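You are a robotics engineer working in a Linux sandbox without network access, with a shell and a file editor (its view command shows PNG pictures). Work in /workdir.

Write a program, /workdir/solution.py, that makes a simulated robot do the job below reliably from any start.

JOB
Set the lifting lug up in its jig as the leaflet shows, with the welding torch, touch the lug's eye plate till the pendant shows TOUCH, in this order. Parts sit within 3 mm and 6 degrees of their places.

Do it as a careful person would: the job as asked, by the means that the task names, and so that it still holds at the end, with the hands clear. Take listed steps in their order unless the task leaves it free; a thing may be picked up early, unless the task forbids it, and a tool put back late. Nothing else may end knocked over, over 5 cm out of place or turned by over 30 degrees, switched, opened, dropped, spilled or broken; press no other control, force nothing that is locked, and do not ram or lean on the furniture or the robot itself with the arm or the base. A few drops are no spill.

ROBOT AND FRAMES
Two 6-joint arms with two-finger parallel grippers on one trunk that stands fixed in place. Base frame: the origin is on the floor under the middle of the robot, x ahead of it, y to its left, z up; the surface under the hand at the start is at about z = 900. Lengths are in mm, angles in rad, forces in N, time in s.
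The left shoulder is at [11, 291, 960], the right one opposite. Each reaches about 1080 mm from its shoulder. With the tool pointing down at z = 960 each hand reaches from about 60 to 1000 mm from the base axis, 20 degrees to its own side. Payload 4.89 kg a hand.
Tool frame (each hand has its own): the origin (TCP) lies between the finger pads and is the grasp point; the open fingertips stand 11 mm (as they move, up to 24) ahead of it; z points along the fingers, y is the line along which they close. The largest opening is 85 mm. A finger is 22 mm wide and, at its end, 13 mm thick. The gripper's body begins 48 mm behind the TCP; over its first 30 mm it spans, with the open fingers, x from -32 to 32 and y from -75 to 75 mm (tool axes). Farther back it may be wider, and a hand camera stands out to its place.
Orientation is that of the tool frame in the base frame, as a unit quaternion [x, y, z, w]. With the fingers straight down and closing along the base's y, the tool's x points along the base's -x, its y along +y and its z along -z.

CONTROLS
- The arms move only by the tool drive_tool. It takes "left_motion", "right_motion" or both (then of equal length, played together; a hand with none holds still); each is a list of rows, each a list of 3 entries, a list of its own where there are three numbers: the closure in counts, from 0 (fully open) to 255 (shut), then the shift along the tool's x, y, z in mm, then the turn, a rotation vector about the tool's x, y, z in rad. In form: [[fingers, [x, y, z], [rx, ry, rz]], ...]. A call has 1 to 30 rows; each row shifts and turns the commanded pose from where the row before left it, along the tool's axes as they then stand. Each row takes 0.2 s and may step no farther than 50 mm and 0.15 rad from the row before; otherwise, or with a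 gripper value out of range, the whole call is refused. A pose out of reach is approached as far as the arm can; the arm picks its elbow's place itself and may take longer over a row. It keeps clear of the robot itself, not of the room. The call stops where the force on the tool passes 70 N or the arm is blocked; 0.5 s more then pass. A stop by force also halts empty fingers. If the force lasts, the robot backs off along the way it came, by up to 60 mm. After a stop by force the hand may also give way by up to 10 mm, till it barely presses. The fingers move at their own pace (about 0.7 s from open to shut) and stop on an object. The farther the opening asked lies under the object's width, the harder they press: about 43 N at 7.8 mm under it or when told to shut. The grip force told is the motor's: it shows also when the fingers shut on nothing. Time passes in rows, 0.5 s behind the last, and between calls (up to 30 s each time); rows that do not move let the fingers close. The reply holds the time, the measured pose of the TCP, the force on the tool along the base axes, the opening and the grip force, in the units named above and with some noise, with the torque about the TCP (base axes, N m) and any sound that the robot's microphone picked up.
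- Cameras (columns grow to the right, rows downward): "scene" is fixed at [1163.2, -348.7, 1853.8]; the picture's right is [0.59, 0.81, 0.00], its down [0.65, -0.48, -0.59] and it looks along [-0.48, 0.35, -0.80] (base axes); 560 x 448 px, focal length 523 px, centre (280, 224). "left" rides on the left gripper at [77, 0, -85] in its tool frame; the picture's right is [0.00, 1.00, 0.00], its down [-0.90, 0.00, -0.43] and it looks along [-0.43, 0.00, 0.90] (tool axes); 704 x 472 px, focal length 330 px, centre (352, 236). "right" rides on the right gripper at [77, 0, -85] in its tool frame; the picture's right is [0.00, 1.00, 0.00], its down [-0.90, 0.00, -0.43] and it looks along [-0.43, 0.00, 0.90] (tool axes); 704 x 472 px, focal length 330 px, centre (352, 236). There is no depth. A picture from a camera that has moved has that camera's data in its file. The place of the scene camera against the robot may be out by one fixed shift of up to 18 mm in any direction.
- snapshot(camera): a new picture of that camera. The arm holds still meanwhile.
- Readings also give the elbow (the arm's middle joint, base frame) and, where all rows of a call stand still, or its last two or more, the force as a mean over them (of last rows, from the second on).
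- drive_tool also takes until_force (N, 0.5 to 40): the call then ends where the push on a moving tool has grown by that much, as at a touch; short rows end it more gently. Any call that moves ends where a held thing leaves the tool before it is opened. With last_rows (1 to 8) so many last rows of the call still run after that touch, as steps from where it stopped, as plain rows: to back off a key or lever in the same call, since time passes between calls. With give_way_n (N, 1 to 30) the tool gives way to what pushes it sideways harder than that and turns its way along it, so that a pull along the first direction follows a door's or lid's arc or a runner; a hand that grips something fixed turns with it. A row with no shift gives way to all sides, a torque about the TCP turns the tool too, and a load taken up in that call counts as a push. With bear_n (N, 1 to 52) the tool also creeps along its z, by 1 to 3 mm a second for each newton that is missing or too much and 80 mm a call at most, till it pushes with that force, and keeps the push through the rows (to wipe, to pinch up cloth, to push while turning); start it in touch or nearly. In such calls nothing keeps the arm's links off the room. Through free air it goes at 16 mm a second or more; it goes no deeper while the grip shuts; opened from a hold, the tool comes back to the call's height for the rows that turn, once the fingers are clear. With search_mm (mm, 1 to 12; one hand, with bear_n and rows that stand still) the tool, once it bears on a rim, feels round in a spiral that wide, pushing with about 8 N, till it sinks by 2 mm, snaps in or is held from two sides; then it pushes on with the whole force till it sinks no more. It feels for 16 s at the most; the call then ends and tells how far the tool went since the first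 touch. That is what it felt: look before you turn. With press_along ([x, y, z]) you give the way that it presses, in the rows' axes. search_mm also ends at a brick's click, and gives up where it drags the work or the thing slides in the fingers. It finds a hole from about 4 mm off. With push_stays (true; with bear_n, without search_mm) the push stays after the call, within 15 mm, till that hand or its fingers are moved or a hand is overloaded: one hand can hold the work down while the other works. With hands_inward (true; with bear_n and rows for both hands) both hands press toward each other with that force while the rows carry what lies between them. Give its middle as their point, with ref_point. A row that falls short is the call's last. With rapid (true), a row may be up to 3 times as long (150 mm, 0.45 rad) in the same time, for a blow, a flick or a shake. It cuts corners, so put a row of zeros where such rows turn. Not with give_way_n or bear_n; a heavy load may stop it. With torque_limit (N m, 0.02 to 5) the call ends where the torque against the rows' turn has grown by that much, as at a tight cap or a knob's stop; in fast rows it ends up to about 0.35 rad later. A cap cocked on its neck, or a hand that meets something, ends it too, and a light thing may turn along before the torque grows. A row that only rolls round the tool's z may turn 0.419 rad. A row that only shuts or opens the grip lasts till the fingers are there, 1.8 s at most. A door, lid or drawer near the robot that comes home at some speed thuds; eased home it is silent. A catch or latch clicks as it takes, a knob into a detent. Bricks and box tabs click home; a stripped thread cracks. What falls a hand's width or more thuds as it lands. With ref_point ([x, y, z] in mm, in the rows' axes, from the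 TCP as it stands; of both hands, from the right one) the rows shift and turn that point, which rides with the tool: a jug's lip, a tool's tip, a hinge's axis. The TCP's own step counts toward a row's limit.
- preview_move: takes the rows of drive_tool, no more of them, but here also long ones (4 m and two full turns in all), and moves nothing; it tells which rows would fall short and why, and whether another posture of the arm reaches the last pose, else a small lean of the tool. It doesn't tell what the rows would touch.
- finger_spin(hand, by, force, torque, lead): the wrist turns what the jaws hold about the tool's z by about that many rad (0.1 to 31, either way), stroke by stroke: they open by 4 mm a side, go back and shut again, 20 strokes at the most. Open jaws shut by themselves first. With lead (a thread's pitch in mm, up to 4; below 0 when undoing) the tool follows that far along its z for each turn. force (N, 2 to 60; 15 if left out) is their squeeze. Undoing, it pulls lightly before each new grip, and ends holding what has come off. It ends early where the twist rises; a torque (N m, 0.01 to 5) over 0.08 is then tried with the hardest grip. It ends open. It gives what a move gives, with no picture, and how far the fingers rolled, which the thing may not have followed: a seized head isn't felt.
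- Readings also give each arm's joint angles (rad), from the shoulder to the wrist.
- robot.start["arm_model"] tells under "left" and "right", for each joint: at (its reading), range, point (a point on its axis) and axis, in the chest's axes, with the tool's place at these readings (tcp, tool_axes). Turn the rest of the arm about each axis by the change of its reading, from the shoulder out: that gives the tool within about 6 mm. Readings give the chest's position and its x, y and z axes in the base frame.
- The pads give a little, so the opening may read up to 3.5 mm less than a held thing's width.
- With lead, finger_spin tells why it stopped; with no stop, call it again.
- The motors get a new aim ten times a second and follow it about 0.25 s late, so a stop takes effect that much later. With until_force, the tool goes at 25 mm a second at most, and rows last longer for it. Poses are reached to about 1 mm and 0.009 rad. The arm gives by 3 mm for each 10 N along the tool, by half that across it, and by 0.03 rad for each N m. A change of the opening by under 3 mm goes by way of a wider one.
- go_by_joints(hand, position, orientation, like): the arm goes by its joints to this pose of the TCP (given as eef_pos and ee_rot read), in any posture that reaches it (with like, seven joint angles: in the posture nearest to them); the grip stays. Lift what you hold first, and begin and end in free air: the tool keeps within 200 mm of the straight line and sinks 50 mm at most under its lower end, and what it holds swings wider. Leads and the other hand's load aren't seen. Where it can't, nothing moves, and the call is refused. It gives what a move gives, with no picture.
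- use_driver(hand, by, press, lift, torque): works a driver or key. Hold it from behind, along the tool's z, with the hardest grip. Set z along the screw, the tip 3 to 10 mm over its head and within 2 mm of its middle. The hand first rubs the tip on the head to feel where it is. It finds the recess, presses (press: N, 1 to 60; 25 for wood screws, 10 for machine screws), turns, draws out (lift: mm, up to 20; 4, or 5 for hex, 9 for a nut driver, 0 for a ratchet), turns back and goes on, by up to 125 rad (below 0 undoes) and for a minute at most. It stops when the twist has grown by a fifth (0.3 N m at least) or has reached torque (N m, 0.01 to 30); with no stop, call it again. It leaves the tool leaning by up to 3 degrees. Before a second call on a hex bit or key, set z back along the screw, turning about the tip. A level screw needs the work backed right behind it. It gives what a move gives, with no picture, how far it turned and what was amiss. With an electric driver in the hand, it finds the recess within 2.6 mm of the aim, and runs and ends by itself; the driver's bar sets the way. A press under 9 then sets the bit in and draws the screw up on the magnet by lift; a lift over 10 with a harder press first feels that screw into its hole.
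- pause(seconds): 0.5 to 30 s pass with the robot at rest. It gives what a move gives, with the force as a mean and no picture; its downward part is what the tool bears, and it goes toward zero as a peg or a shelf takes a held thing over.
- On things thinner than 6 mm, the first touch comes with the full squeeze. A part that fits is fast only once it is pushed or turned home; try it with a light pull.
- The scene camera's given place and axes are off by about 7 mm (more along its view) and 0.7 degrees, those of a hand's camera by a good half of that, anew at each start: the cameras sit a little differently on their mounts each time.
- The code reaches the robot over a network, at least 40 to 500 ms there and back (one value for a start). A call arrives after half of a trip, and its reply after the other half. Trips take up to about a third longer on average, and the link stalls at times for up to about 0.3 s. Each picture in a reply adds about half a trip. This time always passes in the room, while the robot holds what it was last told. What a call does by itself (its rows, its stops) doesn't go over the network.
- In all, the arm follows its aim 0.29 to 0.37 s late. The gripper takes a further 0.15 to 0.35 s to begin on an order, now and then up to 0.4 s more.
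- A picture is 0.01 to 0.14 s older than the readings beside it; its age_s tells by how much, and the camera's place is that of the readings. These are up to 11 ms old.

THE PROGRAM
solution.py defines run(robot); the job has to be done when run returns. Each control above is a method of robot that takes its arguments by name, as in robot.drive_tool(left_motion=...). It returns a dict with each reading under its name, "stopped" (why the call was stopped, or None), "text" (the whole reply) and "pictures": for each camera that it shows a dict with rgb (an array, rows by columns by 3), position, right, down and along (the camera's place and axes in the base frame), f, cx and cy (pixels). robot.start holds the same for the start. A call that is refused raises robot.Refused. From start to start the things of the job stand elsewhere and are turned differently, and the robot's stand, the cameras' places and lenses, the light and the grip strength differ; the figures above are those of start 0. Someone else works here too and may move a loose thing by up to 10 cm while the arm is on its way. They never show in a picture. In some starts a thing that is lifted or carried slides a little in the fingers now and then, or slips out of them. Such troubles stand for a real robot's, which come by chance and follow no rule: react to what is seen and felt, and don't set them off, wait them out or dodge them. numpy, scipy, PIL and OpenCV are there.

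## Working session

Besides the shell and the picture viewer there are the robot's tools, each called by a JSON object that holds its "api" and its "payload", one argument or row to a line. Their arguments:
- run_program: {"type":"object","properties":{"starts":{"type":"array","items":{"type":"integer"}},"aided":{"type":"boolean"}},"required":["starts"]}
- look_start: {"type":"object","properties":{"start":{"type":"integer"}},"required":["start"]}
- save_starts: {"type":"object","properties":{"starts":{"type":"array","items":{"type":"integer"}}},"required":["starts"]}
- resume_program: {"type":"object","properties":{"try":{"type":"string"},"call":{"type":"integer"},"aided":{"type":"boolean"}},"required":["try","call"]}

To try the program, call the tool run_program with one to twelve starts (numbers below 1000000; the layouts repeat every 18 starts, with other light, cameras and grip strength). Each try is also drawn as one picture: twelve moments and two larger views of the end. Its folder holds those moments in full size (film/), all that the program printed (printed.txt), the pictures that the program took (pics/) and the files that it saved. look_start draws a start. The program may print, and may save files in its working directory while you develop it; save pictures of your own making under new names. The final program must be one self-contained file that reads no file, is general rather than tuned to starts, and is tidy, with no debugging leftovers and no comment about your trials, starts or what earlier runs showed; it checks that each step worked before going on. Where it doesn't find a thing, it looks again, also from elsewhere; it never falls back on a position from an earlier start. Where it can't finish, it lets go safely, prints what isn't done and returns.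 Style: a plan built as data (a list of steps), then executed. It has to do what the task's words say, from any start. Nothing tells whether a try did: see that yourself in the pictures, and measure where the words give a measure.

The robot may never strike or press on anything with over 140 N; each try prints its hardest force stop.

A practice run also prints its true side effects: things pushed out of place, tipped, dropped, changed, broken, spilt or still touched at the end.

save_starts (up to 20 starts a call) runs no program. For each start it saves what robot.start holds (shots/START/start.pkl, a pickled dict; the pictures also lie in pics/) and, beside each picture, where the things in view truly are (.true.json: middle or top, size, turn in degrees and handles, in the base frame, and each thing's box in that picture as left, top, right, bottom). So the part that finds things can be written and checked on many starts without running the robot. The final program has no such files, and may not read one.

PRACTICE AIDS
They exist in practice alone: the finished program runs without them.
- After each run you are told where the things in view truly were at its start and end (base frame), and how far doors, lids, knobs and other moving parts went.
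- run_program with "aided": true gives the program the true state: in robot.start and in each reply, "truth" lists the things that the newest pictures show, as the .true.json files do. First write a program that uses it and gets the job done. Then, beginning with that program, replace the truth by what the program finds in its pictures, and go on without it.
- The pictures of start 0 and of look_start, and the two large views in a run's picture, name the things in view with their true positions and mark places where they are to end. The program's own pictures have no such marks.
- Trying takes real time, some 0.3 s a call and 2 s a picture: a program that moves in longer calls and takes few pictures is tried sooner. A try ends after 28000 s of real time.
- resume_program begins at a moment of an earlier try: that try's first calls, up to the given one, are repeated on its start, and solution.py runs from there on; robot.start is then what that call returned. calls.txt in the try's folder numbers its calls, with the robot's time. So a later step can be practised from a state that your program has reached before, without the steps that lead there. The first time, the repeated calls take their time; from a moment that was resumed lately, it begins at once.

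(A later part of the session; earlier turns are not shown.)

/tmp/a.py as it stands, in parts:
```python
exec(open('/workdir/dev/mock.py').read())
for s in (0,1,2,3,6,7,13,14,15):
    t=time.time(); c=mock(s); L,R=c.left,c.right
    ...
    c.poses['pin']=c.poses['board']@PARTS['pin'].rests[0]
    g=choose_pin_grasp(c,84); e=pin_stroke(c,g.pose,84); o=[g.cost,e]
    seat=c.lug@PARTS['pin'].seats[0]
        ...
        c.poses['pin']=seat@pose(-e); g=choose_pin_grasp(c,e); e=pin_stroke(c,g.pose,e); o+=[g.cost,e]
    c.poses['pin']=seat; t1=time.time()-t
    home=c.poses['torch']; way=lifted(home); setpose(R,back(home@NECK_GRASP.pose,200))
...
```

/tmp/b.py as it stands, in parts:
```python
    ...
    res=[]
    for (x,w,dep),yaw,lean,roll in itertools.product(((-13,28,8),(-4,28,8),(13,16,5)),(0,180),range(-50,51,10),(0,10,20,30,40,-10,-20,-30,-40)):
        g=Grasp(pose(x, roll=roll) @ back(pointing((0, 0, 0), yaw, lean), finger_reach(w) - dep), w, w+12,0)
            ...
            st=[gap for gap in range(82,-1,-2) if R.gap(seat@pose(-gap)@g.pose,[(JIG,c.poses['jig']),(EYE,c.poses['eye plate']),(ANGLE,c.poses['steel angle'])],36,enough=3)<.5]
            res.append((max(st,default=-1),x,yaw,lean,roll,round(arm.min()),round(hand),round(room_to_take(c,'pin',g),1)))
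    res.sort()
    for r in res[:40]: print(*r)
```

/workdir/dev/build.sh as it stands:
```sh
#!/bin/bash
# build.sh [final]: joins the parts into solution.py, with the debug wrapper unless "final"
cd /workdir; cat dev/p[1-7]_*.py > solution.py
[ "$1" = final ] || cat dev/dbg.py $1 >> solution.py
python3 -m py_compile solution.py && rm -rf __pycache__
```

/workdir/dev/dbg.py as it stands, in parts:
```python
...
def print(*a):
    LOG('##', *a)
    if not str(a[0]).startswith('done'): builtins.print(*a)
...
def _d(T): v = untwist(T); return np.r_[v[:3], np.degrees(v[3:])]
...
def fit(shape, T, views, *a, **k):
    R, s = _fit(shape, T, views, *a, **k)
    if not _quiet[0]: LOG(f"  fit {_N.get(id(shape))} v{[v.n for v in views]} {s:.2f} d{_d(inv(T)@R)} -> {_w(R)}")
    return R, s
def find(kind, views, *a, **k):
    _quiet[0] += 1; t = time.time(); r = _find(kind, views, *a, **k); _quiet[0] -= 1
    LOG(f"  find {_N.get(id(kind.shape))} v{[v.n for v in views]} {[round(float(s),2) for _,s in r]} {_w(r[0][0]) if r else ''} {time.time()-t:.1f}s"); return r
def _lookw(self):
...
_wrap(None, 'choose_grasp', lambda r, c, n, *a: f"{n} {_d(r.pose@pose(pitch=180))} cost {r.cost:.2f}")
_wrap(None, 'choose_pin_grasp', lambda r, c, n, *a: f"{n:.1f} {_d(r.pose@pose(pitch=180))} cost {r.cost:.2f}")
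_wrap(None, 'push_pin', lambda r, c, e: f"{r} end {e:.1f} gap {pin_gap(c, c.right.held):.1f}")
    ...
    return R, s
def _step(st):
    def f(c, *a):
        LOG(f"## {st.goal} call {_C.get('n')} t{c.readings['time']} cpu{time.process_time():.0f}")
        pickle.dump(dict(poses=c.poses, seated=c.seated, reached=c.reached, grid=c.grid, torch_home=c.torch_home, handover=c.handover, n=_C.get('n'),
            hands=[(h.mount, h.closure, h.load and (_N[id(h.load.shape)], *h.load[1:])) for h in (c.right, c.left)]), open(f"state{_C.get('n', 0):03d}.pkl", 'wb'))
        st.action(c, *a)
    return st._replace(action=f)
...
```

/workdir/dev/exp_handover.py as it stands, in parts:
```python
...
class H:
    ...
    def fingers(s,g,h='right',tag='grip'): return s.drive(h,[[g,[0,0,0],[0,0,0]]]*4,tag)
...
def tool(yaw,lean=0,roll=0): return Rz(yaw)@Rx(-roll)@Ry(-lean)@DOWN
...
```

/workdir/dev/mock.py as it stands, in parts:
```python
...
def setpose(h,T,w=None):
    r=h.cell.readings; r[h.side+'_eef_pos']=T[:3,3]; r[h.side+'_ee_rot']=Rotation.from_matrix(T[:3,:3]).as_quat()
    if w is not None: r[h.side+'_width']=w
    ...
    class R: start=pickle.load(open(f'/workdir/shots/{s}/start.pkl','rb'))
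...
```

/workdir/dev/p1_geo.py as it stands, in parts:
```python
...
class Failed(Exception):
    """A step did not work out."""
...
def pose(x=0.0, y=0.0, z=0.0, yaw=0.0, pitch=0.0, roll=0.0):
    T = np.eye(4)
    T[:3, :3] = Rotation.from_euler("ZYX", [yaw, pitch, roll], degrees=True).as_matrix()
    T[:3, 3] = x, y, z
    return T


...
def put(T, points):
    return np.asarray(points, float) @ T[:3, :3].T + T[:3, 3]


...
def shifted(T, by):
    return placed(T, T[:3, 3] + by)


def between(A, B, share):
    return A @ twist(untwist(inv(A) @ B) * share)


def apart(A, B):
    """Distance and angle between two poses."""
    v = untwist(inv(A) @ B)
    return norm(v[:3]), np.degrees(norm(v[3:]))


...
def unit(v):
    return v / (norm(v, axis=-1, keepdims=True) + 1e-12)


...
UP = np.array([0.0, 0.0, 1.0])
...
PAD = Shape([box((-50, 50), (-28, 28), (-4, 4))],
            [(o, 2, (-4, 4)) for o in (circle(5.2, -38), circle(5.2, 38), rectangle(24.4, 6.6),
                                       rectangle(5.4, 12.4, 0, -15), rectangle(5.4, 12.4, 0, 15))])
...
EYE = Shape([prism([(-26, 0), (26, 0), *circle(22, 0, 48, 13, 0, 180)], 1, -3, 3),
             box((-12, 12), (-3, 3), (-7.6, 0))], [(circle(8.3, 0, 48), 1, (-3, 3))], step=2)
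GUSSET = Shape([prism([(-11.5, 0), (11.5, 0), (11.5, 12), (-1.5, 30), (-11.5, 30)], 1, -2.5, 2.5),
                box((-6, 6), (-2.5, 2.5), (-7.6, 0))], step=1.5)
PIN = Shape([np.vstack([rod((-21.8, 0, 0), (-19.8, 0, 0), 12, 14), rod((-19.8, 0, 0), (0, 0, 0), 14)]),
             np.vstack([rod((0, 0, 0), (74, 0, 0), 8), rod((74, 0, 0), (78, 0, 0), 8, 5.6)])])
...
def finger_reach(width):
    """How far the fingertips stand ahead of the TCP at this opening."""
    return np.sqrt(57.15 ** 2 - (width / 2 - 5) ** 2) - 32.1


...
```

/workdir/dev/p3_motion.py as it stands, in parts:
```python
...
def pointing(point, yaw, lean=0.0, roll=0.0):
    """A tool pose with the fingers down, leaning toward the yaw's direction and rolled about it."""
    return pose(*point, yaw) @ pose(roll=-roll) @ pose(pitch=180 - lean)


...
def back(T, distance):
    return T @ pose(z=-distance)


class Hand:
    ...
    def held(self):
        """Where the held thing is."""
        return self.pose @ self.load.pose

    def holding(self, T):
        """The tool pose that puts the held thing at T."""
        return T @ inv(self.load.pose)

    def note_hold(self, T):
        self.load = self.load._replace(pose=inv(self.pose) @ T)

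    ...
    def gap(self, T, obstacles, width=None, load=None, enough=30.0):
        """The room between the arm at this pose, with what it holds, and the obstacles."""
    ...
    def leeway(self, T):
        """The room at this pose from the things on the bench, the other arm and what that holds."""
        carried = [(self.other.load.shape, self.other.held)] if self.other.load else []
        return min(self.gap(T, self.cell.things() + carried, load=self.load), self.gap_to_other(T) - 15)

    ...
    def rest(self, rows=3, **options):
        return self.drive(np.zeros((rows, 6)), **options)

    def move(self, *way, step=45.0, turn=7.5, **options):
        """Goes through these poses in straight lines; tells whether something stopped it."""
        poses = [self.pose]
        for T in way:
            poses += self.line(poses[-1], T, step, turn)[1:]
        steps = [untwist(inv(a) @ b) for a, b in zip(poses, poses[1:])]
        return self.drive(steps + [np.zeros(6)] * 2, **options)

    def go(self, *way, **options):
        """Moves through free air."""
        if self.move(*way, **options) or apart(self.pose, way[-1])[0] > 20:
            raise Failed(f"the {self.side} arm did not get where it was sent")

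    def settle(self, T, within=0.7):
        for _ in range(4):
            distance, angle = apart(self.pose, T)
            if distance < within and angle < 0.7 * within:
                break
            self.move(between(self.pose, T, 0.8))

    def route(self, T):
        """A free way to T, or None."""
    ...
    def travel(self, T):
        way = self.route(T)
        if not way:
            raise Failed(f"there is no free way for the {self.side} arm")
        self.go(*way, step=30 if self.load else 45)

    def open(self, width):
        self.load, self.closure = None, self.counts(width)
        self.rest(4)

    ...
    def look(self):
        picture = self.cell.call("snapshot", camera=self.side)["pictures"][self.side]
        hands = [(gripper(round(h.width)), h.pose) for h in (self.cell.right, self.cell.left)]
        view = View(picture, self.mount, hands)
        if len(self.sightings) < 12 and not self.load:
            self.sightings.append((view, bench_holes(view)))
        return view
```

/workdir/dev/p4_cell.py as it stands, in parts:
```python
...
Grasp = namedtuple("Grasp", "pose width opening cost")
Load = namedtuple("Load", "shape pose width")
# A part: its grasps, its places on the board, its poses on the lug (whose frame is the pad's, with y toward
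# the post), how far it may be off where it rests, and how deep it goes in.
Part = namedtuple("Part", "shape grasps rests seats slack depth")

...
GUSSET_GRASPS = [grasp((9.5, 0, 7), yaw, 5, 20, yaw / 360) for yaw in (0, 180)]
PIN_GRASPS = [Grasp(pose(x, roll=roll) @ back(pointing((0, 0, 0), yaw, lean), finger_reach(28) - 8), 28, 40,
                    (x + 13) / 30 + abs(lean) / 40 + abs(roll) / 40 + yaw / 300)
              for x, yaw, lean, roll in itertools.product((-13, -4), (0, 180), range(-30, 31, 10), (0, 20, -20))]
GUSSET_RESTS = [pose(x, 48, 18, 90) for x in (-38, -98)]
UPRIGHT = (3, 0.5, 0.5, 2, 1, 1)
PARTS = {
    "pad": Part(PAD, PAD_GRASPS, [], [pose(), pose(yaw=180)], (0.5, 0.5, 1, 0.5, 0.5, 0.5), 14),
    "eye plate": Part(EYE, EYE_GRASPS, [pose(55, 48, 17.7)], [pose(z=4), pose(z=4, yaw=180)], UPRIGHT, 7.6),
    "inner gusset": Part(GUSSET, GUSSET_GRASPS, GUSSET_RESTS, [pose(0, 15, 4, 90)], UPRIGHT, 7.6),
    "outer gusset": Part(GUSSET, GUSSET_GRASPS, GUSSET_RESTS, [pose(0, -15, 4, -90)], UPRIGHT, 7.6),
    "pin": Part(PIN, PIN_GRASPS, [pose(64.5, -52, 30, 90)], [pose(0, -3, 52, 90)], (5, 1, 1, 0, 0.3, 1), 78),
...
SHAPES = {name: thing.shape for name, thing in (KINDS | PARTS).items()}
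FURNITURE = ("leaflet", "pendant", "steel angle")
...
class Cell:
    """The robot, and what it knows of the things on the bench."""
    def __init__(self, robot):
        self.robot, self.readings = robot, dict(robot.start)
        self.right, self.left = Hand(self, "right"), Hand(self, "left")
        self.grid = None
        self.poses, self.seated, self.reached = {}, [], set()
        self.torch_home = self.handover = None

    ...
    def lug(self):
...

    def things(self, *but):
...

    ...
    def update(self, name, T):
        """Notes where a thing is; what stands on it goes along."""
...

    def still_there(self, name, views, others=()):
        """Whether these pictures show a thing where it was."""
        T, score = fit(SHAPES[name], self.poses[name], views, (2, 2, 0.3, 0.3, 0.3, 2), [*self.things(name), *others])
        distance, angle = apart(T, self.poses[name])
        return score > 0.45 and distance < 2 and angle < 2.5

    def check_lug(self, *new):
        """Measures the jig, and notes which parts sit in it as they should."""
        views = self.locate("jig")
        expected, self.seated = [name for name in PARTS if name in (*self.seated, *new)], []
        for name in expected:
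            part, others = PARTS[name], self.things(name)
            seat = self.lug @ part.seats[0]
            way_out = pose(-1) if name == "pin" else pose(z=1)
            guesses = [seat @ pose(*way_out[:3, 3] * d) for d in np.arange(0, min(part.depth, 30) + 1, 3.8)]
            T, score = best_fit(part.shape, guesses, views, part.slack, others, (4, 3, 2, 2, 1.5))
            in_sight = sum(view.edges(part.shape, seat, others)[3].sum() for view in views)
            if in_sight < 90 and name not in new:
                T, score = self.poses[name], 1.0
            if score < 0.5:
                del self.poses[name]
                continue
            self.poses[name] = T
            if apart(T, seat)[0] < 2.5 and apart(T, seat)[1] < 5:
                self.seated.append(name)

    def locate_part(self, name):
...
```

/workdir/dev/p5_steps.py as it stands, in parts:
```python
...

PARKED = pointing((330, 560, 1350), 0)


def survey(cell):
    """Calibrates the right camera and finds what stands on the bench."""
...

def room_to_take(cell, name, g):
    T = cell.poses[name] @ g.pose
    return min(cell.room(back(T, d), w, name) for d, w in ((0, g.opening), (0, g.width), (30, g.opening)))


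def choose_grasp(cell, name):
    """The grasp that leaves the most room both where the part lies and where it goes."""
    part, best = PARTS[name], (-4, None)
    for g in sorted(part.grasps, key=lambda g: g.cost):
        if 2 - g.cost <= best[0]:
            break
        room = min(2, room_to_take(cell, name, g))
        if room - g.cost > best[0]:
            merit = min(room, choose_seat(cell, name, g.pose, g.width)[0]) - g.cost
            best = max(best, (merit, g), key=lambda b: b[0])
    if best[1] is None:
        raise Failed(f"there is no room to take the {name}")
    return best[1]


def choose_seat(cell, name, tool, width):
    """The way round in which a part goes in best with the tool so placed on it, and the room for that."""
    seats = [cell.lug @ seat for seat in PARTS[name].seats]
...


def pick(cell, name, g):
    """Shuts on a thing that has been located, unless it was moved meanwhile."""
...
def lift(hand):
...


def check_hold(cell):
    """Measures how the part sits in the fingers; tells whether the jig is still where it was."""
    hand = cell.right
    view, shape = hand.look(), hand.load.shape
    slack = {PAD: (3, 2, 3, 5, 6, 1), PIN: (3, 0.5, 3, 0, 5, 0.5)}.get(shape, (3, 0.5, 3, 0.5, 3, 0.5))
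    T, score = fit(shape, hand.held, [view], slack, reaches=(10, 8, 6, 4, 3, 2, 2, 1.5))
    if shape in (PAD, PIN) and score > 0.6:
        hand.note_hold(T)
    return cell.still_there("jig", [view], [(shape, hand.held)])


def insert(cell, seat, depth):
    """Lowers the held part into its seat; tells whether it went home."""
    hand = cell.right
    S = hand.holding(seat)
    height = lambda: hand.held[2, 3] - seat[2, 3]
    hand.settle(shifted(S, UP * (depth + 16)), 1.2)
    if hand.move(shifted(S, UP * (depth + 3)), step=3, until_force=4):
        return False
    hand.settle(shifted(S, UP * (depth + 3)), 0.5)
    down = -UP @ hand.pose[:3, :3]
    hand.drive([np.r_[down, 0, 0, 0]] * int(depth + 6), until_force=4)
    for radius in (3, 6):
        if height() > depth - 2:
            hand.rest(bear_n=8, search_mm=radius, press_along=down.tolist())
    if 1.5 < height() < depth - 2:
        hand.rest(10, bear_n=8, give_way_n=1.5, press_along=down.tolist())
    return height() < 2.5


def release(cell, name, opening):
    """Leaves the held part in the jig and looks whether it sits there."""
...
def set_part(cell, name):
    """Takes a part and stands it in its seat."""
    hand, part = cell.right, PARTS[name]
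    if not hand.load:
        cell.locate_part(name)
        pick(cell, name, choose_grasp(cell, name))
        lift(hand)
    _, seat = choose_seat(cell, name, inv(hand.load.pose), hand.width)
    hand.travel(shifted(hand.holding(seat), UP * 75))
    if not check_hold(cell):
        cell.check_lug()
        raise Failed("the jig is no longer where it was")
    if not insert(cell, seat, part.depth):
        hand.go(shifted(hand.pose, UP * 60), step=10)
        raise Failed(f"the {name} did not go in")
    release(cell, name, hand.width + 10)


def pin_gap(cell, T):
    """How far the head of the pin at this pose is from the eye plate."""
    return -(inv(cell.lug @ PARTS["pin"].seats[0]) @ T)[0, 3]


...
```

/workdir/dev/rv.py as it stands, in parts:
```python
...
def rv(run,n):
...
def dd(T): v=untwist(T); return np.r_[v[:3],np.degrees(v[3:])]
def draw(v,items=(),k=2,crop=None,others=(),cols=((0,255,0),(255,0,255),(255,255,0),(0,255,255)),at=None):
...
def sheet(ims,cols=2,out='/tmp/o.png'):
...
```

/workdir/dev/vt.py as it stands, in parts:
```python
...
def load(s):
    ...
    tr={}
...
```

```bash
cd /workdir; sed -i 's/for r in res\[:40\]: print(\*r)/for r in [r for r in res if r[6]>=4 and r[7]>0 and r[0]<30][:40]: print(*r)/; s/((-13,28,8),(-4,28,8),(13,16,5))/((-13,28,8),(-8,28,8),(-4,28,8),(0,28,8),(-4,28,5),(-8,28,5),(13,16,5))/; s/x,yaw,lean,roll,round/(x,dep),yaw,lean,roll,round/' /tmp/b.py; python3 /tmp/b.py
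```

```text
12 (-8, 5) 0 -30 -30 53 4 1.0
12 (-8, 5) 180 30 -30 53 4 1.0
16 (-8, 8) 0 -40 -20 65 6 1.3
16 (-4, 5) 0 -30 -30 56 8 0.9
16 (-4, 5) 0 -30 -20 51 4 1.7
16 (-4, 5) 180 30 -30 56 8 0.9
16 (-4, 5) 180 30 -20 51 5 1.7
16 (-4, 8) 0 -30 -20 49 4 1.7
16 (-4, 8) 180 30 -20 49 4 1.7
18 (-8, 5) 0 -40 -20 67 6 2.0
18 (-8, 5) 0 -40 10 51 4 3
20 (-4, 8) 0 -40 10 53 5 0.9
22 (-4, 5) 0 -40 10 55 6 0.9
```

```bash
cd /workdir; cat > dev/ed.py <<'E'
def sub(p,*pairs):
    p='/workdir/dev/'+p; s=open(p).read()
    for a,b in pairs:
        assert s.count(a)==1,(p,a,s.count(a))
        s=s.replace(a,b)
    open(p,'w').write(s)
def cut(p,start,end,new):
    """replaces from the text start up to (not including) the text end; end None = to the file's end"""
    p='/workdir/dev/'+p; s=open(p).read(); assert s.count(start)==1,(start,s.count(start))
    i=s.index(start); j=len(s) if end is None else s.index(end,i+len(start))
    open(p,'w').write(s[:i]+new+s[j:])
E
python3 - <<'E'
exec(open('/workdir/dev/ed.py').read())
cut('p4_cell.py','PIN_GRASPS = ','GUSSET_RESTS = ','''PIN_GRASPS = [Grasp(back(pointing((x, 0, 0), yaw, lean), finger_reach(28) - 8), 28, 40,
                    (x + 13) / 30 + abs(lean) / 40 + yaw / 300)
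              for x, yaw, lean in itertools.product((-13, -5), (0, 180), range(-40, 41, 10))]
PIN_ROLLS = (0, 20, -20, 30, -30, 40, -40)
''')
sub('p4_cell.py',('''        self.torch_home = ''','''        self.doubted = {}
        self.torch_home = '''))
cut('p4_cell.py','    def still_there','    def check_lug','''    def still_there(self, name, views, others=()):
        """Whether these pictures show a thing where it was; once found again at that place, it is trusted."""
        here = self.poses[name]
        T, score = fit(SHAPES[name], here, views, (2, 2, 0.3, 0.3, 0.3, 2), [*self.things(name), *others])
        if score > 0.45 and np.hypot(*apart(T, here)) < 3:
            return True
        before = self.doubted.pop(name, None)
        if before is not None and np.hypot(*apart(before, here)) < 3:
            return True
        self.doubted[name] = here
        return False

''')
cut('p5_steps.py','def check_hold','def insert','''def bring(cell, place):
    """Carries the held part to the tool pose that place() gives, and measures how it sits in the fingers."""
    hand, shape = cell.right, cell.right.load.shape
    slack = {PAD: (3, 2, 3, 5, 6, 1), PIN: (3, 0.5, 3, 0, 5, 0.5)}.get(shape, (3, 0.5, 3, 0.5, 3, 0.5))
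    for _ in range(3):
        hand.travel(place())
        view = hand.look()
        T, score = fit(shape, hand.held, [view], slack, reaches=(10, 8, 6, 4, 3, 2, 2, 1.5))
        if shape in (PAD, PIN) and score > 0.6:
            hand.note_hold(T)
        if cell.still_there("jig", [view], [(shape, hand.held)]):
            return
        cell.check_lug()
    raise Failed("the jig does not stay where it is")


''')
cut('p5_steps.py','    _, seat = choose_seat(cell, name, inv','        hand.go(shifted(hand.pose, UP * 60), step=10)\n        raise Failed(f"the {name} did','''    seat = lambda: choose_seat(cell, name, inv(hand.load.pose), hand.width)[1]
    bring(cell, lambda: shifted(hand.holding(seat()), UP * 75))
    if not insert(cell, seat(), part.depth):
''')
cut('p5_steps.py','def pin_gap',None,'''def pin_at(cell, gap, roll=0):
    """The pin's pose with its head this far from the eye plate."""
    return cell.lug @ PARTS["pin"].seats[0] @ pose(-gap, roll=roll)


def pin_gap(cell, T):
    return -(inv(pin_at(cell, 0)) @ T)[0, 3]


def pin_stroke(cell, tool, start):
    """The smallest gap to which the pin can be pushed from this one, with the tool so placed on it."""
    gaps = np.linspace(start, 0, int(start / 2) + 2)
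    return min(itertools.takewhile(lambda gap: cell.room(pin_at(cell, gap) @ tool, 36, *PARTS) > 0.5, gaps),
               default=np.inf)


def choose_pin_grasp(cell, start):
    """The simplest grasp and roll that bring the pin home, or else so far that the post holds it."""
    begun, options = start < PIN_CLEAR, []
    for g, roll in sorted(itertools.product(PIN_GRASPS, PIN_ROLLS), key=lambda o: o[0].cost + abs(o[1]) / 40):
        end = pin_stroke(cell, pose(roll=roll) @ g.pose, start)
        lies = pin_at(cell, start, roll) if begun else cell.poses["pin"]
        if end < min(PIN_HELD, start - 1) and room_to_take(cell, "pin", g, lies) > 0.5:
            options.append((g, roll, lies))
            if end == 0:
                return options[-1]
    if not options:
        raise Failed("there is no room to push the pin in")
    return options[0]


def pin_approach(cell):
    """The tool pose from which the held pin comes most freely before the eye plate."""
    hand = cell.right
    start = hand.holding(pin_at(cell, PIN_CLEAR))
    spots = [hand.holding(pin_at(cell, PIN_CLEAR) @ pose(*by)) for by in ((0, 0, 45), (0, 60, 25), (0, -60, 25))]
    furniture = [(SHAPES[name], cell.poses[name]) for name in FURNITURE if name in cell.poses]
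    room = lambda T: min(hand.gap(P, furniture, enough=20) for P in (T, between(T, start, 0.5), shifted(T, 50 * UP)))
    return max(filter(hand.reaches, spots), key=room, default=spots[0])


def push_pin(cell, end):
    """Pushes the held pin along the bore, and sidesteps what it meets."""
    hand, along = cell.right, pin_at(cell, 0)[:3, 0]
    for _ in range(6):
        free = hand.force
        hand.move(shifted(hand.pose, along * (pin_gap(cell, hand.held) - end + 1.5)), step=2, until_force=4)
        if pin_gap(cell, hand.held) < end + 1.5:
            return
        hand.rest(4)
        push = hand.force - free
        hand.move(shifted(hand.pose, 1.2 * unit(push - along * (push @ along)) - 4 * along))


def set_pin(cell):
    """Pushes the pin home, with a new grip on the way where the hand has too little room beside the jig."""
    hand = cell.right
    begun = "pin" in cell.poses and apart(cell.poses["pin"], pin_at(cell, 0))[0] < 35
    if not hand.load:
        if not begun:
            cell.locate_part("pin")
        g, roll, cell.poses["pin"] = choose_pin_grasp(cell, pin_gap(cell, cell.poses["pin"]) if begun else PIN_CLEAR)
        pick(cell, "pin", g)
        hand.note_hold(hand.held @ pose(roll=-roll))
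        if not begun:
            lift(hand)
    if not begun:
        bring(cell, lambda: pin_approach(cell))
        hand.go(hand.holding(pin_at(cell, PIN_CLEAR)), step=8)
        hand.settle(hand.holding(pin_at(cell, PIN_CLEAR - 1)), 0.5)
    push_pin(cell, min(pin_stroke(cell, inv(hand.load.pose), pin_gap(cell, hand.held) - 2), PIN_HELD))
    if pin_gap(cell, hand.held) > PIN_HELD + 2:
        hand.go(shifted(hand.pose, pin_at(cell, PIN_CLEAR)[:3, 3] - hand.held[:3, 3]), step=4)
        hand.go(pin_approach(cell), step=10)
        raise Failed("the pin did not go in")
    release(cell, "pin", 38)
''')
sub('p5_steps.py',('''def room_to_take(cell, name, g):
    T = cell.poses[name] @ g.pose
''','''def room_to_take(cell, name, g, lies):
    T = lies @ g.pose
'''),("min(2, room_to_take(cell, name, g))","min(2, room_to_take(cell, name, g, cell.poses[name]))"),
('''PARKED = pointing((330, 560, 1350), 0)
''','''PARKED = pointing((330, 560, 1350), 0)
# Gaps between the pin's head and the eye plate: with its tip clear of the plate, and held by the post.
PIN_CLEAR, PIN_HELD = 83, 21
'''))
sub('dbg.py',('''f"{n:.1f} {_d(r.pose@pose(pitch=180))} cost {r.cost:.2f}")''','''f"{n:.1f} {_d(r[0].pose@pose(pitch=180))} roll {r[1]}")'''))
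E
python3 - <<'E'
s=open('/tmp/a.py').read()
i=s.index("    g=choose_pin"); j=s.index("    c.poses['pin']=seat; t1")
s=s[:i]+'''    seat=c.lug@PARTS['pin'].seats[0]; e=83; o=[]
    while e>0:
        g,roll,_=choose_pin_grasp(c,e); tool=pose(roll=roll)@g.pose
        if e==83:
            del c.poses['pin']; R.load=Load(PIN,inv(tool),28); setpose(R,pointing((480,-200,1050),0),28); A=pin_approach(c); o+=[R.leeway(A),len(R.route(A) or [])]; R.load=None
        e=pin_stroke(c,tool,e); o+=[g.cost,roll,e]; c.poses['pin']=seat@pose(-e)
'''+s[j:]
s=s.replace('(0,1,2,3,6,7,13,14,15)','(4,5,7,8,9,10,11,12,13,14,15,16,17)')
open('/tmp/a.py','w').write(s)
E
python3 /tmp/a.py
```

```text
4 [14.9  3.   0.   0.   0. ] 1s wait [ 50.  70. 230.] g 0 [ 46.   30.  801.8] touch [ 39.6   0.  -32. ] [0. 0. 1.] 4.9 25 30 2s
5 [14.9  3.   0.   0.   0. ] 1s wait [-50. 110. 230.] g 1 [ 24.1  30.  792.2] touch [ 29.6   0.  -32. ] [0. 0. 1.] 3.9 14 30 4s
7 [ 27.8   3.    1.  -40.    0. ] 2s wait [ 50. 110. 230.] g 0 [ 42.8  30.  762.2] touch [ 29.6   0.  -32. ] [ 0.6 -0.2  0.8] 5.8 30 30 6s
8 [14.9  3.   0.   0.   0. ] 1s wait [ 50. 110. 230.] g 0 [ 42.8  30.  767.8] touch [ 39.6   0.  -32. ] [0. 0. 1.] 4.9 25 30 4s
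9 [14.9  3.   0.   0.   0. ] 1s wait [ 50. 110. 230.] g 0 [ 42.8  30.  767.8] touch [ 39.6   0.  -32. ] [0.6 0.2 0.8] 4.8 20 30 4s
10 [14.9  3.   0.   0.   0. ] 1s wait [ 50.  70. 230.] g 0 [ 46.   30.  783.6] touch [ 29.6   0.  -32. ] [ 0.5 -0.4  0.8] 4.2 29 30 2s
11 [14.9  3.   0.   0.   0. ] 1s wait [ 50.  70. 230.] g 0 [ 46.  30. 790.] touch [ 39.6   0.  -32. ] [0. 0. 1.] 4.9 26 30 3s
12 [14.9  3.   0.   0.   0. ] 1s wait [ 50. 110. 230.] g 0 [ 42.8  30.  767.8] touch [ 39.6   0.  -32. ] [0.1 0.3 0.9] 3.9 26 30 5s
13 [14.9  3.   0.   0.   0. ] 1s wait [ 50.  70. 230.] g 0 [ 46.   30.  747.5] touch [ 29.6   0.  -32. ] [0.6 0.  0.8] 5.0 21 30 3s
14 [ 30.   3.   0. -20.   0.] 1s wait [-50. 110. 230.] g 0 [ 26.8  30.  790.6] touch [ 29.6   0.  -32. ] [ 0.4 -0.5  0.8] 4.1 28 30 5s
15 [ 18.9   3.    0.  -30.    0. ] 1s wait [ 50.  70. 230.] g 0 [ 46.   30.  756.9] touch [ 39.6   0.  -32. ] [ 0.6 -0.   0.8] 6.0 27 30 3s
16 [14.9  3.   0.   0.   0. ] 1s wait [ 50.  70. 230.] g 0 [ 46.   30.  783.6] touch [ 29.6  -0.  -40. ] [0. 0. 1.] 3.7 25 30 2s
17 [14.9  3.   0.   0.   0. ] 1s wait [ 50. 110. 230.] g 0 [ 42.8  30.  767.8] touch [ 29.6   0.  -32. ] [0. 0. 1.] 4.7 20 30 4s
```

```bash
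cd /workdir; dev/build.sh
```

```text
(no output)
```

{"api": "run_program", "payload": {
  "starts": [3],
  "aided": true
}}

```text
start 3: the program ran to its end; ended at 278 s after 115 calls; force stops 0; side effects: lg gusset1 is still touched; picture: runs/023_start3/film.png
truly, at the start (base frame, mm): lug jig middle [535.0, 115.0, 946.0], turned -90.0 degrees; slotted pad middle [456.0, -146.0, 912.0], turned -179.0 degrees; eye plate middle [583.0, -205.0, 949.0], turned -90.0 degrees; gusset middle [583.0, -52.0, 929.0], turned 0.0 degrees; gusset middle [583.0, -112.0, 929.0], turned 0.0 degrees; locating pin middle [511.0, -215.0, 930.0], turned -90.0 degrees; welding torch middle [904.0, 188.0, 917.0], turned 118.0 degrees; parts board middle [535.0, -150.0, 915.0], turned -90.0 degrees; arc enable button middle [682.0, -224.0, 961.0], slid to -0.0 (shut 0.0, open 2.0); clear button middle [683.0, -259.0, 963.0], slid to -0.0 (shut 0.0, open 2.0)
truly, at the end (base frame, mm): lug jig middle [535.0, 115.0, 946.0], turned -90.0 degrees; slotted pad middle [525.0, 115.0, 920.0], turned 90.0 degrees; eye plate middle [525.0, 115.0, 955.0], turned -90.0 degrees; gusset middle [583.0, -52.0, 929.0], turned 0.0 degrees; gusset middle [542.0, 115.0, 1014.0], turned 0.0 degrees; locating pin middle [511.0, -215.0, 930.0], turned -90.0 degrees; welding torch middle [904.0, 188.0, 917.0], turned 118.0 degrees; steel base plate middle [691.0, 253.0, 905.0], turned -90.0 degrees; upright steel tab middle [732.0, 245.0, 929.0], turned -90.0 degrees; parts board middle [535.0, -150.0, 915.0], turned -90.0 degrees; red welding magnet middle [780.0, 282.0, 943.0], turned 0.0 degrees; short stop pin middle [679.0, 370.0, 910.0], turned -90.0 degrees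; torch nozzle middle [837.0, 46.0, 917.0], turned 118.0 degrees; leaflet middle [535.0, 455.0, 1033.0], turned -90.0 degrees; arc enable button middle [682.0, -224.0, 961.0], slid to -0.0 (shut 0.0, open 2.0); voltage trim knob middle [722.0, -214.0, 971.0], turned to -0.0 degrees (shut -90.0, open 90.0)
truly, parts that move: arc enable button slides from 0 (shut) to 2 (open) mm: -0 at the start, -0 to -0 on the way, -0 at the end; clear button slides from 0 (shut) to 2 (open) mm: -0 at the start, -0 to -0 on the way, -0 at the end; voltage trim knob turns from -90 (shut) to 90 (open) degrees: -0 at the start, -0 to -0 on the way, -0 at the end; gas test button slides from 0 (shut) to 2 (open) mm: -0 at the start, -0 to -0 on the way, -0 at the end; pendant power switch turns from -12 (shut) to 12 (open) degrees: 12 at the start, 12 to 12 on the way, 12 at the end; wire jog button slides from 0 (shut) to 2 (open) mm: -0 at the start, -0 to -0 on the way, -0 at the end; jog direction switch turns from -12 (shut) to 12 (open) degrees: -12 at the start, -12 to -12 on the way, -12 at the end; emergency stop button slides from 0 (shut) to 5 (open) mm: 0 at the start, 0 to 0 on the way, 0 at the end
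trouble (stand a gusset between the eye plate and the post): the inner gusset did not go in
trouble (stand a gusset between the eye plate and the post): the inner gusset did not go in
trouble (stand a gusset between the eye plate and the post): the inner gusset did not go in
not done: stand a gusset between the eye plate and the post; stand a gusset on the other side; push the pin through the eye plate and the post; take the torch; touch the eye plate till the pendant shows TOUCH; put the torch back; look the lug over and take the hands clear
calls 115 pics 23 real 485 cpu 64
```

```bash
cd /workdir; cut -c1-190 runs/023_start3/log.txt | tail -62
```

```text
  fit JIG v[10, 11] 0.90 d[-0.1  0.1 -0.2 -0.   0.   0. ] -> [535.4 115.  900.1] y-90.0 t0.0
  best PAD v[10, 11] 0.89 d[-0.2  0.1  0.7  0.1  0.  -0. ] -> [525.5 115.2 920.8] y-90.0 t0.1
## eye plate call 45 t129.3 cpu54
 look 12 right call 47
 look 13 right call 49
  fit BOARD v[12, 13] 0.82 d[-0.1  0.3 -0.3  0.   0.  -0. ] -> [ 535.3 -150.1  900.3] y-90.0 t0.0
  fit EYE v[12, 13] 0.82 d[-0.1  0.   0.  -0.1  0.1  0.1] -> [ 583.3 -205.   918. ] y-89.9 t0.1
  choose_grasp: eye plate [-0.  0. 69.  0. -0.  0.] cost 0.00
 look 14 right call 51
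  fit EYE v[14] 0.79 d[ 0.2 -0.3 -0.   0.  -0.   0.2] -> [ 583.  -205.2  918. ] y-89.7 t0.1
 c55 t154.8 r [ 583.4 -205.2  989.2] y90.4 t0.3 F[0.4 0.2 0. ] w24.5 {'until_force': 5}  
  shut: w6.4 F[0.2 0.4 0.5]
   TRUE eye plate [526.0, 115.0, 1028.0] -90.0 0
 look 15 right call 62
  fit EYE v[15] 0.82 d[-0.4  0.1  1.  -0.2 -0.8  0.1] -> [526.3 115.1 998. ] y-90.1 t0.8
  fit JIG v[15] 0.91 d[ 0.1 -0.2  0.1 -0.1  0.   0. ] -> [535.2 114.9 900.1] y-89.9 t0.1
 c66 t175.8 r [ 524.1  114.3 1004.7] y90.0 t0.1 F[-0.4 -0.3 -1.4] w6.4 {'until_force': 4}  
  settle: [ 0.3  0.7  0.8  0.2 -0.3  0. ] (11s)
 c71 t184.2 r [ 526.7  114.5 1001.3] y90.0 t0.1 F[-0.2  0.3  0.3] w6.4 {'until_force': 4} stopped in row 8 (right hand): the force on the tool changed by as much as was asked; the commanded 
 c72 t190.2 r [523.8 115.4 993.8] y90.2 t0.9 F[0.2 0.2 0.4] w6.4 {'bear_n': 8, 'search_mm': 3} stopped in row 3 (right hand): it sank and bears again, or is held from two sides; the commande
  insert: True [-0.1 -0.7 -0.3  0.8 -0.3  0.2] (42s)
   TRUE eye plate [525.0, 115.0, 955.0] -90.0 0
 look 16 right call 77
 look 17 right call 79
  fit JIG v[16, 17] 0.90 d[ 0.1 -0.1  0.  -0.   0.  -0. ] -> [535.3 114.9 900.1] y-90.0 t0.0
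  best PAD v[16, 17] 0.83 d[-0.3 -0.4  1.2  0.1 -0.  -0. ] -> [524.9 115.2 921.3] y-90.0 t0.0
  best EYE v[16, 17] 0.75 d[-0.4 -0.1 -0.5 -0.1  0.2  0.3] -> [524.8 115.6 924.8] y-89.7 t0.2
## inner gusset call 79 t205.6 cpu61
 look 18 right call 81
 look 19 right call 83
  fit BOARD v[18, 19] 0.80 d[-0.1  0.2  0.1 -0.  -0.  -0.1] -> [ 535.5 -150.   900.4] y-90.1 t0.0
  fit GUSSET v[18, 19] 0.75 d[ 0.   0.2 -0.   0.2  0.1  0.1] -> [ 583.5 -111.9  918.3] y0.0 t0.2
  choose_grasp: inner gusset [ 9.5  0.  32.   0.  -0.   0. ] cost 0.00
 look 20 right call 85
  fit GUSSET v[20] 0.77 d[-0.1 -0.2 -0.   0.   0.  -0. ] -> [ 583.4 -112.1  918.3] y-0.0 t0.2
 c88 t230.1 r [ 593.5 -112.6  953.3] y179.9 t0.5 F[-0.2 -0.5 -0.6] w19.9 {'until_force': 5}  
  shut: w4.9 F[0.3 0.3 0.9]
   TRUE gusset [([537.0, 113.0, 1011.0], 0.0, 0)]
 look 21 right call 94
  fit GUSSET v[21] 0.81 d[-0.3 -0.3 -0.4  0.1  1.2  0. ] -> [536.7 112.8 999.1] y0.4 t1.0
  fit JIG v[21] 0.88 d[ 0.4  0.  -0.2  0.1 -0.1 -0. ] -> [535.3 114.6 899.9] y-90.0 t0.1
  settle: [-0.2  1.2  1.4  0.2 -0.1 -0.1] (13s)
 c99 t250.1 r [550.2 115.2 969. ] y179.5 t0.5 F[ 1.8 -1.2 -0.5] w4.9 {'until_force': 4} stopped in row 6 (right hand): the force on the tool changed by as much as was asked; the commanded po
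  insert: False [ 1.   0.2 11.7  0.4 -0.2 -0.5] (17s)
## trouble (stand a gusset between the eye plate and the post): the inner gusset did not go in
## inner gusset call 100 t252.8 cpu63
   TRUE gusset [([540.0, 116.0, 1015.0], 0.0, 27)]
 look 22 right call 102
  fit GUSSET v[22] 0.71 d[-0.4 -0.  -0.6 -0.   0.7  0. ] -> [539.5 115.9 999.8] y0.1 t1.0
  fit JIG v[22] 0.90 d[ 0.2  0.  -0.1  0.1 -0.1  0. ] -> [535.3 114.8 900. ] y-90.0 t0.1
 c106 t261.9 r [550.3 114.7 971.6] y-179.9 t0.2 F[ 2.1  0.2 -1.1] w4.9 {'until_force': 4} stopped in row 7 (right hand): the force on the tool changed by as much as was asked; the commanded 
  insert: False [ 1.1 -0.5 14.3  0.  -0.1  0.1] (13s)
## trouble (stand a gusset between the eye plate and the post): the inner gusset did not go in
## inner gusset call 107 t264.4 cpu64
   TRUE gusset [([541.0, 115.0, 1015.0], 0.0, 27)]
 look 23 right call 109
  fit GUSSET v[23] 0.71 d[-0.  -0.1 -0.3 -0.1  0.5  0. ] -> [541.4 115.1 999.5] y0.2 t0.5
  fit JIG v[23] 0.89 d[ 0.1  0.2  0.   0.1 -0.1 -0. ] -> [535.5 114.8 900.1] y-90.0 t0.1
 c114 t275.1 r [550.1 114.6 970.5] y-179.9 t0.6 F[ 1.8 -0.6 -0.5] w4.9 {'until_force': 4} stopped in row 7 (right hand): the force on the tool changed by as much as was asked; the commanded 
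  insert: False [ 1.1 -0.7 13.1 -0.1 -0.5  0.1] (17s)
## trouble (stand a gusset between the eye plate and the post): the inner gusset did not go in
## not done: stand a gusset between the eye plate and the post; stand a gusset on the other side; push the pin through the eye plate and the post; take the torch; touch the eye plate till th
```

```bash
cd /workdir; cat > /tmp/a.py <<'E'
exec(open('/workdir/dev/rv.py').read())
ims=[]
for n in (21,22):
    a=rv('023',n); ims.append(draw(a,[(GUSSET,a.tool@a.d['load'][0][1])],2,(560,700),at=(352,270)))
sheet(ims)
E
python3 /tmp/a.py; ls runs/023_start3/film; sed -n 95,102p runs/023_start3/calls.txt | cut -c1-250; grep -n "c9[0-9]\|c14[0-9]\|c12[0-9]\|insert" runs/022_start3/log.txt | cut -c1-160
```

```text
00_0s.png
01_13s.png
02_62s.png
03_75s.png
04_97s.png
05_109s.png
06_136s.png
07_156s.png
08_190s.png
09_211s.png
10_250s.png
11_278s.png
95 243.7 s drive_tool
96 245.1 s drive_tool
97 246.7 s drive_tool
98 248.2 s drive_tool
99 250.1 s drive_tool
100 252.8 s drive_tool
101 254.9 s drive_tool
102 255.1 s snapshot
45:  insert: True [-3.1  1.4  0.5 -0.1 -0.9 -1.7] (59s)
72:  insert: True [ 0.9 -0.6 -0.7  0.5  0.1  0. ] (41s)
96: c123 t302.3 r [551.9 116.5 956.6] y178.1 t0.1 F[-0.6  0.5 -0.2] w4.7 {'until_force': 4} stopped in row 13 (right hand): the force on the tool changed by as 
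97:  insert: True [ 0.3 -0.  -0.4  0.1 -0.  -0.2] (30s)
114: c140 t340.5 r [593.3 -53.1 953.6] y-179.7 t0.5 F[0.3 0.  0. ] w20.0 {'until_force': 5}  
123:  insert: True [ 1.4  0.1 -0.2 -0.   0.3 -0.1] (38s)
```

View /tmp/o.png

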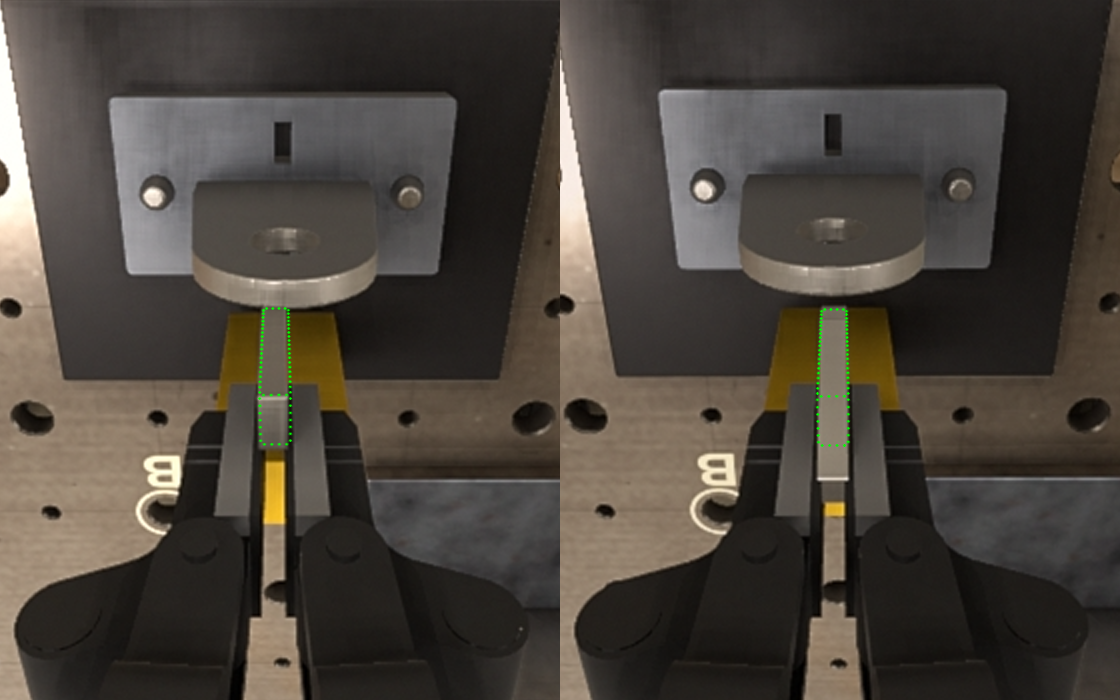

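```bash
cd /workdir; cat > /tmp/a.py <<'E'
exec(open('/workdir/dev/rv.py').read())
for run,n,sh in (('023',15,EYE),('023',21,GUSSET),('023',22,GUSSET),('023',23,GUSSET),('022',27,GUSSET),('022',21,GUSSET),('022',15,EYE)):
    a=rv(run,n); L=a.d['load'][0]
    if not L: print('no load',n); continue
    T=a.tool@L[1]; t=time.time(); res=[]
    piv=put(a.tool,(0,0,18))
    for sw in range(-40,41,8):
      for dz in (0,5):
        G=a.tool@pose(0,0,18+dz)@pose(pitch=sw)@pose(z=-18)@L[1]
        R,s=fit(sh,G,[a],(5,.5,5,.5,8,.5),reaches=(8,6,4,3,2,2,1.5)); res.append((s,sw,dz,dd(inv(T)@R)))
    res.sort(key=lambda r:-r[0]); print(run,n,f'{time.time()-t:.1f}s',[(t['centre'],t['tilt']) for t in a.d['truth'] if t['name'] in('gusset','eye plate') and t['centre'][2]>990],T[:3,3])
    for r in res[:7]: print('   ',round(r[0],3),*r[1:])
E
python3 /tmp/a.py
```

```text
023 15 0.7s [([526.0, 115.0, 1028.0], 0)] [526.19 114.7  997.  ]
    0.839 0 0 [-0.46  0.09  2.18 -0.24 -2.21  0.1 ]
    0.82 0 5 [ 0.48  0.07 -0.64 -0.17 -3.17  0.02]
    0.814 -8 5 [ 0.85  0.07 -0.28 -0.19 -4.06  0.03]
    0.773 -8 0 [ 5.7   0.14  2.9  -0.18 -9.44  0.08]
    0.773 16 5 [-11.13   0.12  -0.38  -0.14  11.62  -0.02]
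    0.772 8 0 [-11.92   0.13   2.68  -0.18  12.23   0.05]
    0.772 8 5 [-10.73   0.11  -0.12  -0.16  10.47  -0.  ]
023 21 0.7s [([537.0, 113.0, 1011.0], 0)] [537.04 113.14 999.56]
    0.853 8 0 [-1.24 -0.3   0.87  0.09  2.62  0.04]
    0.808 0 0 [-0.14 -0.33 -1.02  0.09  1.59  0.05]
    0.804 8 5 [ 0.47 -0.35 -2.61  0.1   2.4   0.04]
    0.777 16 5 [-1.5  -0.34 -0.27  0.09 10.94  0.05]
    0.746 0 5 [ 1.48 -0.35 -3.53  0.1  -2.17  0.04]
    0.715 -40 0 [ 11.23  -0.26  -2.07   0.11 -44.28   0.07]
    0.708 16 0 [-2.87 -0.35  3.18  0.08 17.58  0.06]
023 22 0.6s [([540.0, 116.0, 1015.0], 27)] [ 539.92  115.92 1000.35]
    0.824 32 0 [-4.37 -0.03  5.79  0.   27.39  0.01]
    0.821 24 0 [-4.28 -0.03  5.76  0.   27.24  0.01]
    0.795 32 5 [-9.34 -0.03  2.93 -0.01 42.76  0.01]
    0.791 24 5 [-4.58 -0.05  1.5  -0.02 25.06  0.03]
    0.782 16 0 [-2.44 -0.06  2.07 -0.06 17.6   0.02]
    0.781 8 0 [-2.45 -0.06  2.17 -0.06 17.3   0.02]
    0.781 40 0 [-5.99 -0.04  8.66 -0.01 34.9   0.  ]
023 23 0.6s [([541.0, 115.0, 1015.0], 27)] [541.41 115.18 999.8 ]
    0.803 32 0 [-3.89 -0.1   5.9  -0.04 27.35  0.02]
    0.793 16 0 [-2.09 -0.13  2.45 -0.1  17.31  0.04]
    0.791 24 5 [-5.92 -0.11  2.05 -0.04 30.3   0.03]
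    0.785 40 0 [-4.61 -0.11  6.65 -0.02 37.44  0.01]
    0.758 32 5 [-5.67 -0.14  0.32 -0.11 43.61  0.05]
    0.749 8 0 [-1.21 -0.12  0.08 -0.07  8.46  0.03]
    0.743 40 5 [-7.15 -0.11  3.72 -0.03 39.3   0.03]
022 27 0.6s [([512.0, 119.0, 1011.0], 0)] [511.79 119.2  999.46]
    0.709 0 0 [-0.57 -0.   -0.81 -0.01  1.36 -0.01]
    0.669 0 5 [-1.31 -0.03 -4.44  0.03  6.35 -0.  ]
    0.661 8 5 [-1.74 -0.02 -3.76  0.03  6.33 -0.01]
    0.656 16 5 [-2.38 -0.04 -2.69  0.02 15.68  0.  ]
    0.624 16 0 [-4.89 -0.02  2.48 -0.01 20.46  0.01]
    0.622 8 0 [-3.43 -0.01 -0.58  0.01 13.69  0.  ]
    0.622 24 5 [-4.24 -0.04  1.14  0.   21.52  0.01]
022 21 0.6s [([540.0, 116.0, 1009.0], 1)] [540.95 116.36 997.77]
    0.815 0 0 [ 0.34  0.09 -1.12 -0.06  1.34 -0.02]
    0.814 8 0 [-0.08  0.1  -0.42 -0.06  1.29 -0.02]
    0.807 8 5 [-0.72  0.09 -2.93 -0.03  4.95 -0.03]
    0.805 0 5 [-0.4   0.09 -3.42 -0.01  4.9  -0.03]
    0.795 16 5 [-1.19  0.09 -2.62 -0.04  6.72 -0.02]
    0.704 16 0 [-4.01  0.1   3.   -0.03 19.99 -0.02]
    0.686 32 5 [-3.28  0.08  1.76 -0.02 24.29 -0.01]
022 15 0.7s [([529.0, 118.0, 1033.0], 0)] [ 528.61  118.67 1001.04]
    0.809 0 0 [-0.23  0.53  2.65 -0.2  -1.75 -0.14]
    0.788 -8 5 [ 0.44  0.48  1.79 -0.23 -1.46 -0.14]
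    0.777 0 5 [ 1.65  0.45 -2.96 -0.13 -6.19 -0.32]
    0.758 8 0 [-12.11   0.57   3.69  -0.18  12.67  -0.17]
    0.756 16 0 [-12.73   0.58   2.97  -0.15  15.04  -0.19]
    0.753 16 5 [-9.29  0.53 -3.72 -0.06  8.31 -0.36]
    0.743 8 5 [-8.67  0.53 -3.68 -0.06  6.05 -0.36]
```

```bash
cd /workdir; python3 - <<'E'
exec(open('/workdir/dev/ed.py').read())
cut('p5_steps.py','def insert','    down = ','''def insert(cell, seat, part):
    """Lowers the held part into its seat; tells whether it went home."""
    hand, depth = cell.right, part.depth
    above = lambda height, wide=0: hand.holding(seat @ pose(wide * part.berth, 0, height))
    height = lambda: hand.held[2, 3] - seat[2, 3]
    hand.settle(above(HOVER, 1), 2.0)
    for T, within in ((above(depth + 17, 1), 2.0), (above(depth + 16), 1.2), (above(depth + 3), 0.6)):
        if hand.move(T, step=5, until_force=4):
            return False
        hand.settle(T, within)
''')
sub('p5_steps.py',("shifted(hand.holding(seat()), UP * 75))","hand.holding(seat() @ pose(part.berth, 0, HOVER)))"),("seat(), part.depth)","seat(), part)"),
("PARKED = ","HOVER = 85\nPARKED = "))
sub('p4_cell.py',('''how far it may be off where it rests, and how deep it goes in.''','''how far it may be off where it rests, how deep it goes in, and how wide of its seat it comes down.'''),
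('''slack depth")''','''slack depth berth", defaults=[0])'''),
("[pose(0, 15, 4, 90)], UPRIGHT, 7.6)","[pose(0, 15, 4, 90)], UPRIGHT, 7.6, 4)"),("[pose(0, -15, 4, -90)], UPRIGHT, 7.6)","[pose(0, -15, 4, -90)], UPRIGHT, 7.6, 4)"))
sub('dbg.py',('''def _step(st):''','''_Cinit = Cell.__init__
def _init(self, robot):
    _Cinit(self, robot)
    if 'RESUME' in globals():
        s = pickle.loads(RESUME); _C['n'] = s.pop('n')
        for h, (m, cl, ld) in zip((self.right, self.left), s.pop('hands')):
            h.mount[:] = m; h.closure = cl; h.load = ld and Load(globals()[ld[0]], *ld[1:])
        self.right.sightings = [None] * 12; self.__dict__.update(s)
Cell.__init__ = _init
def _step(st):'''))
E
cat > dev/resume.sh <<'E'
#!/bin/bash
# resume.sh RUN CALL [extra.py]: builds a debug solution that starts from the state saved at that call
cd /workdir; f=$(ls runs/$1*/state$(printf %03d $2).pkl)
python3 -c "print('RESUME =', repr(open('$f','rb').read()))" > /tmp/res.py; [ -n "$3" ] && cat $3 >> /tmp/res.py
dev/build.sh /tmp/res.py
E
chmod +x dev/resume.sh; dev/build.sh
```

```text
(no output)
```

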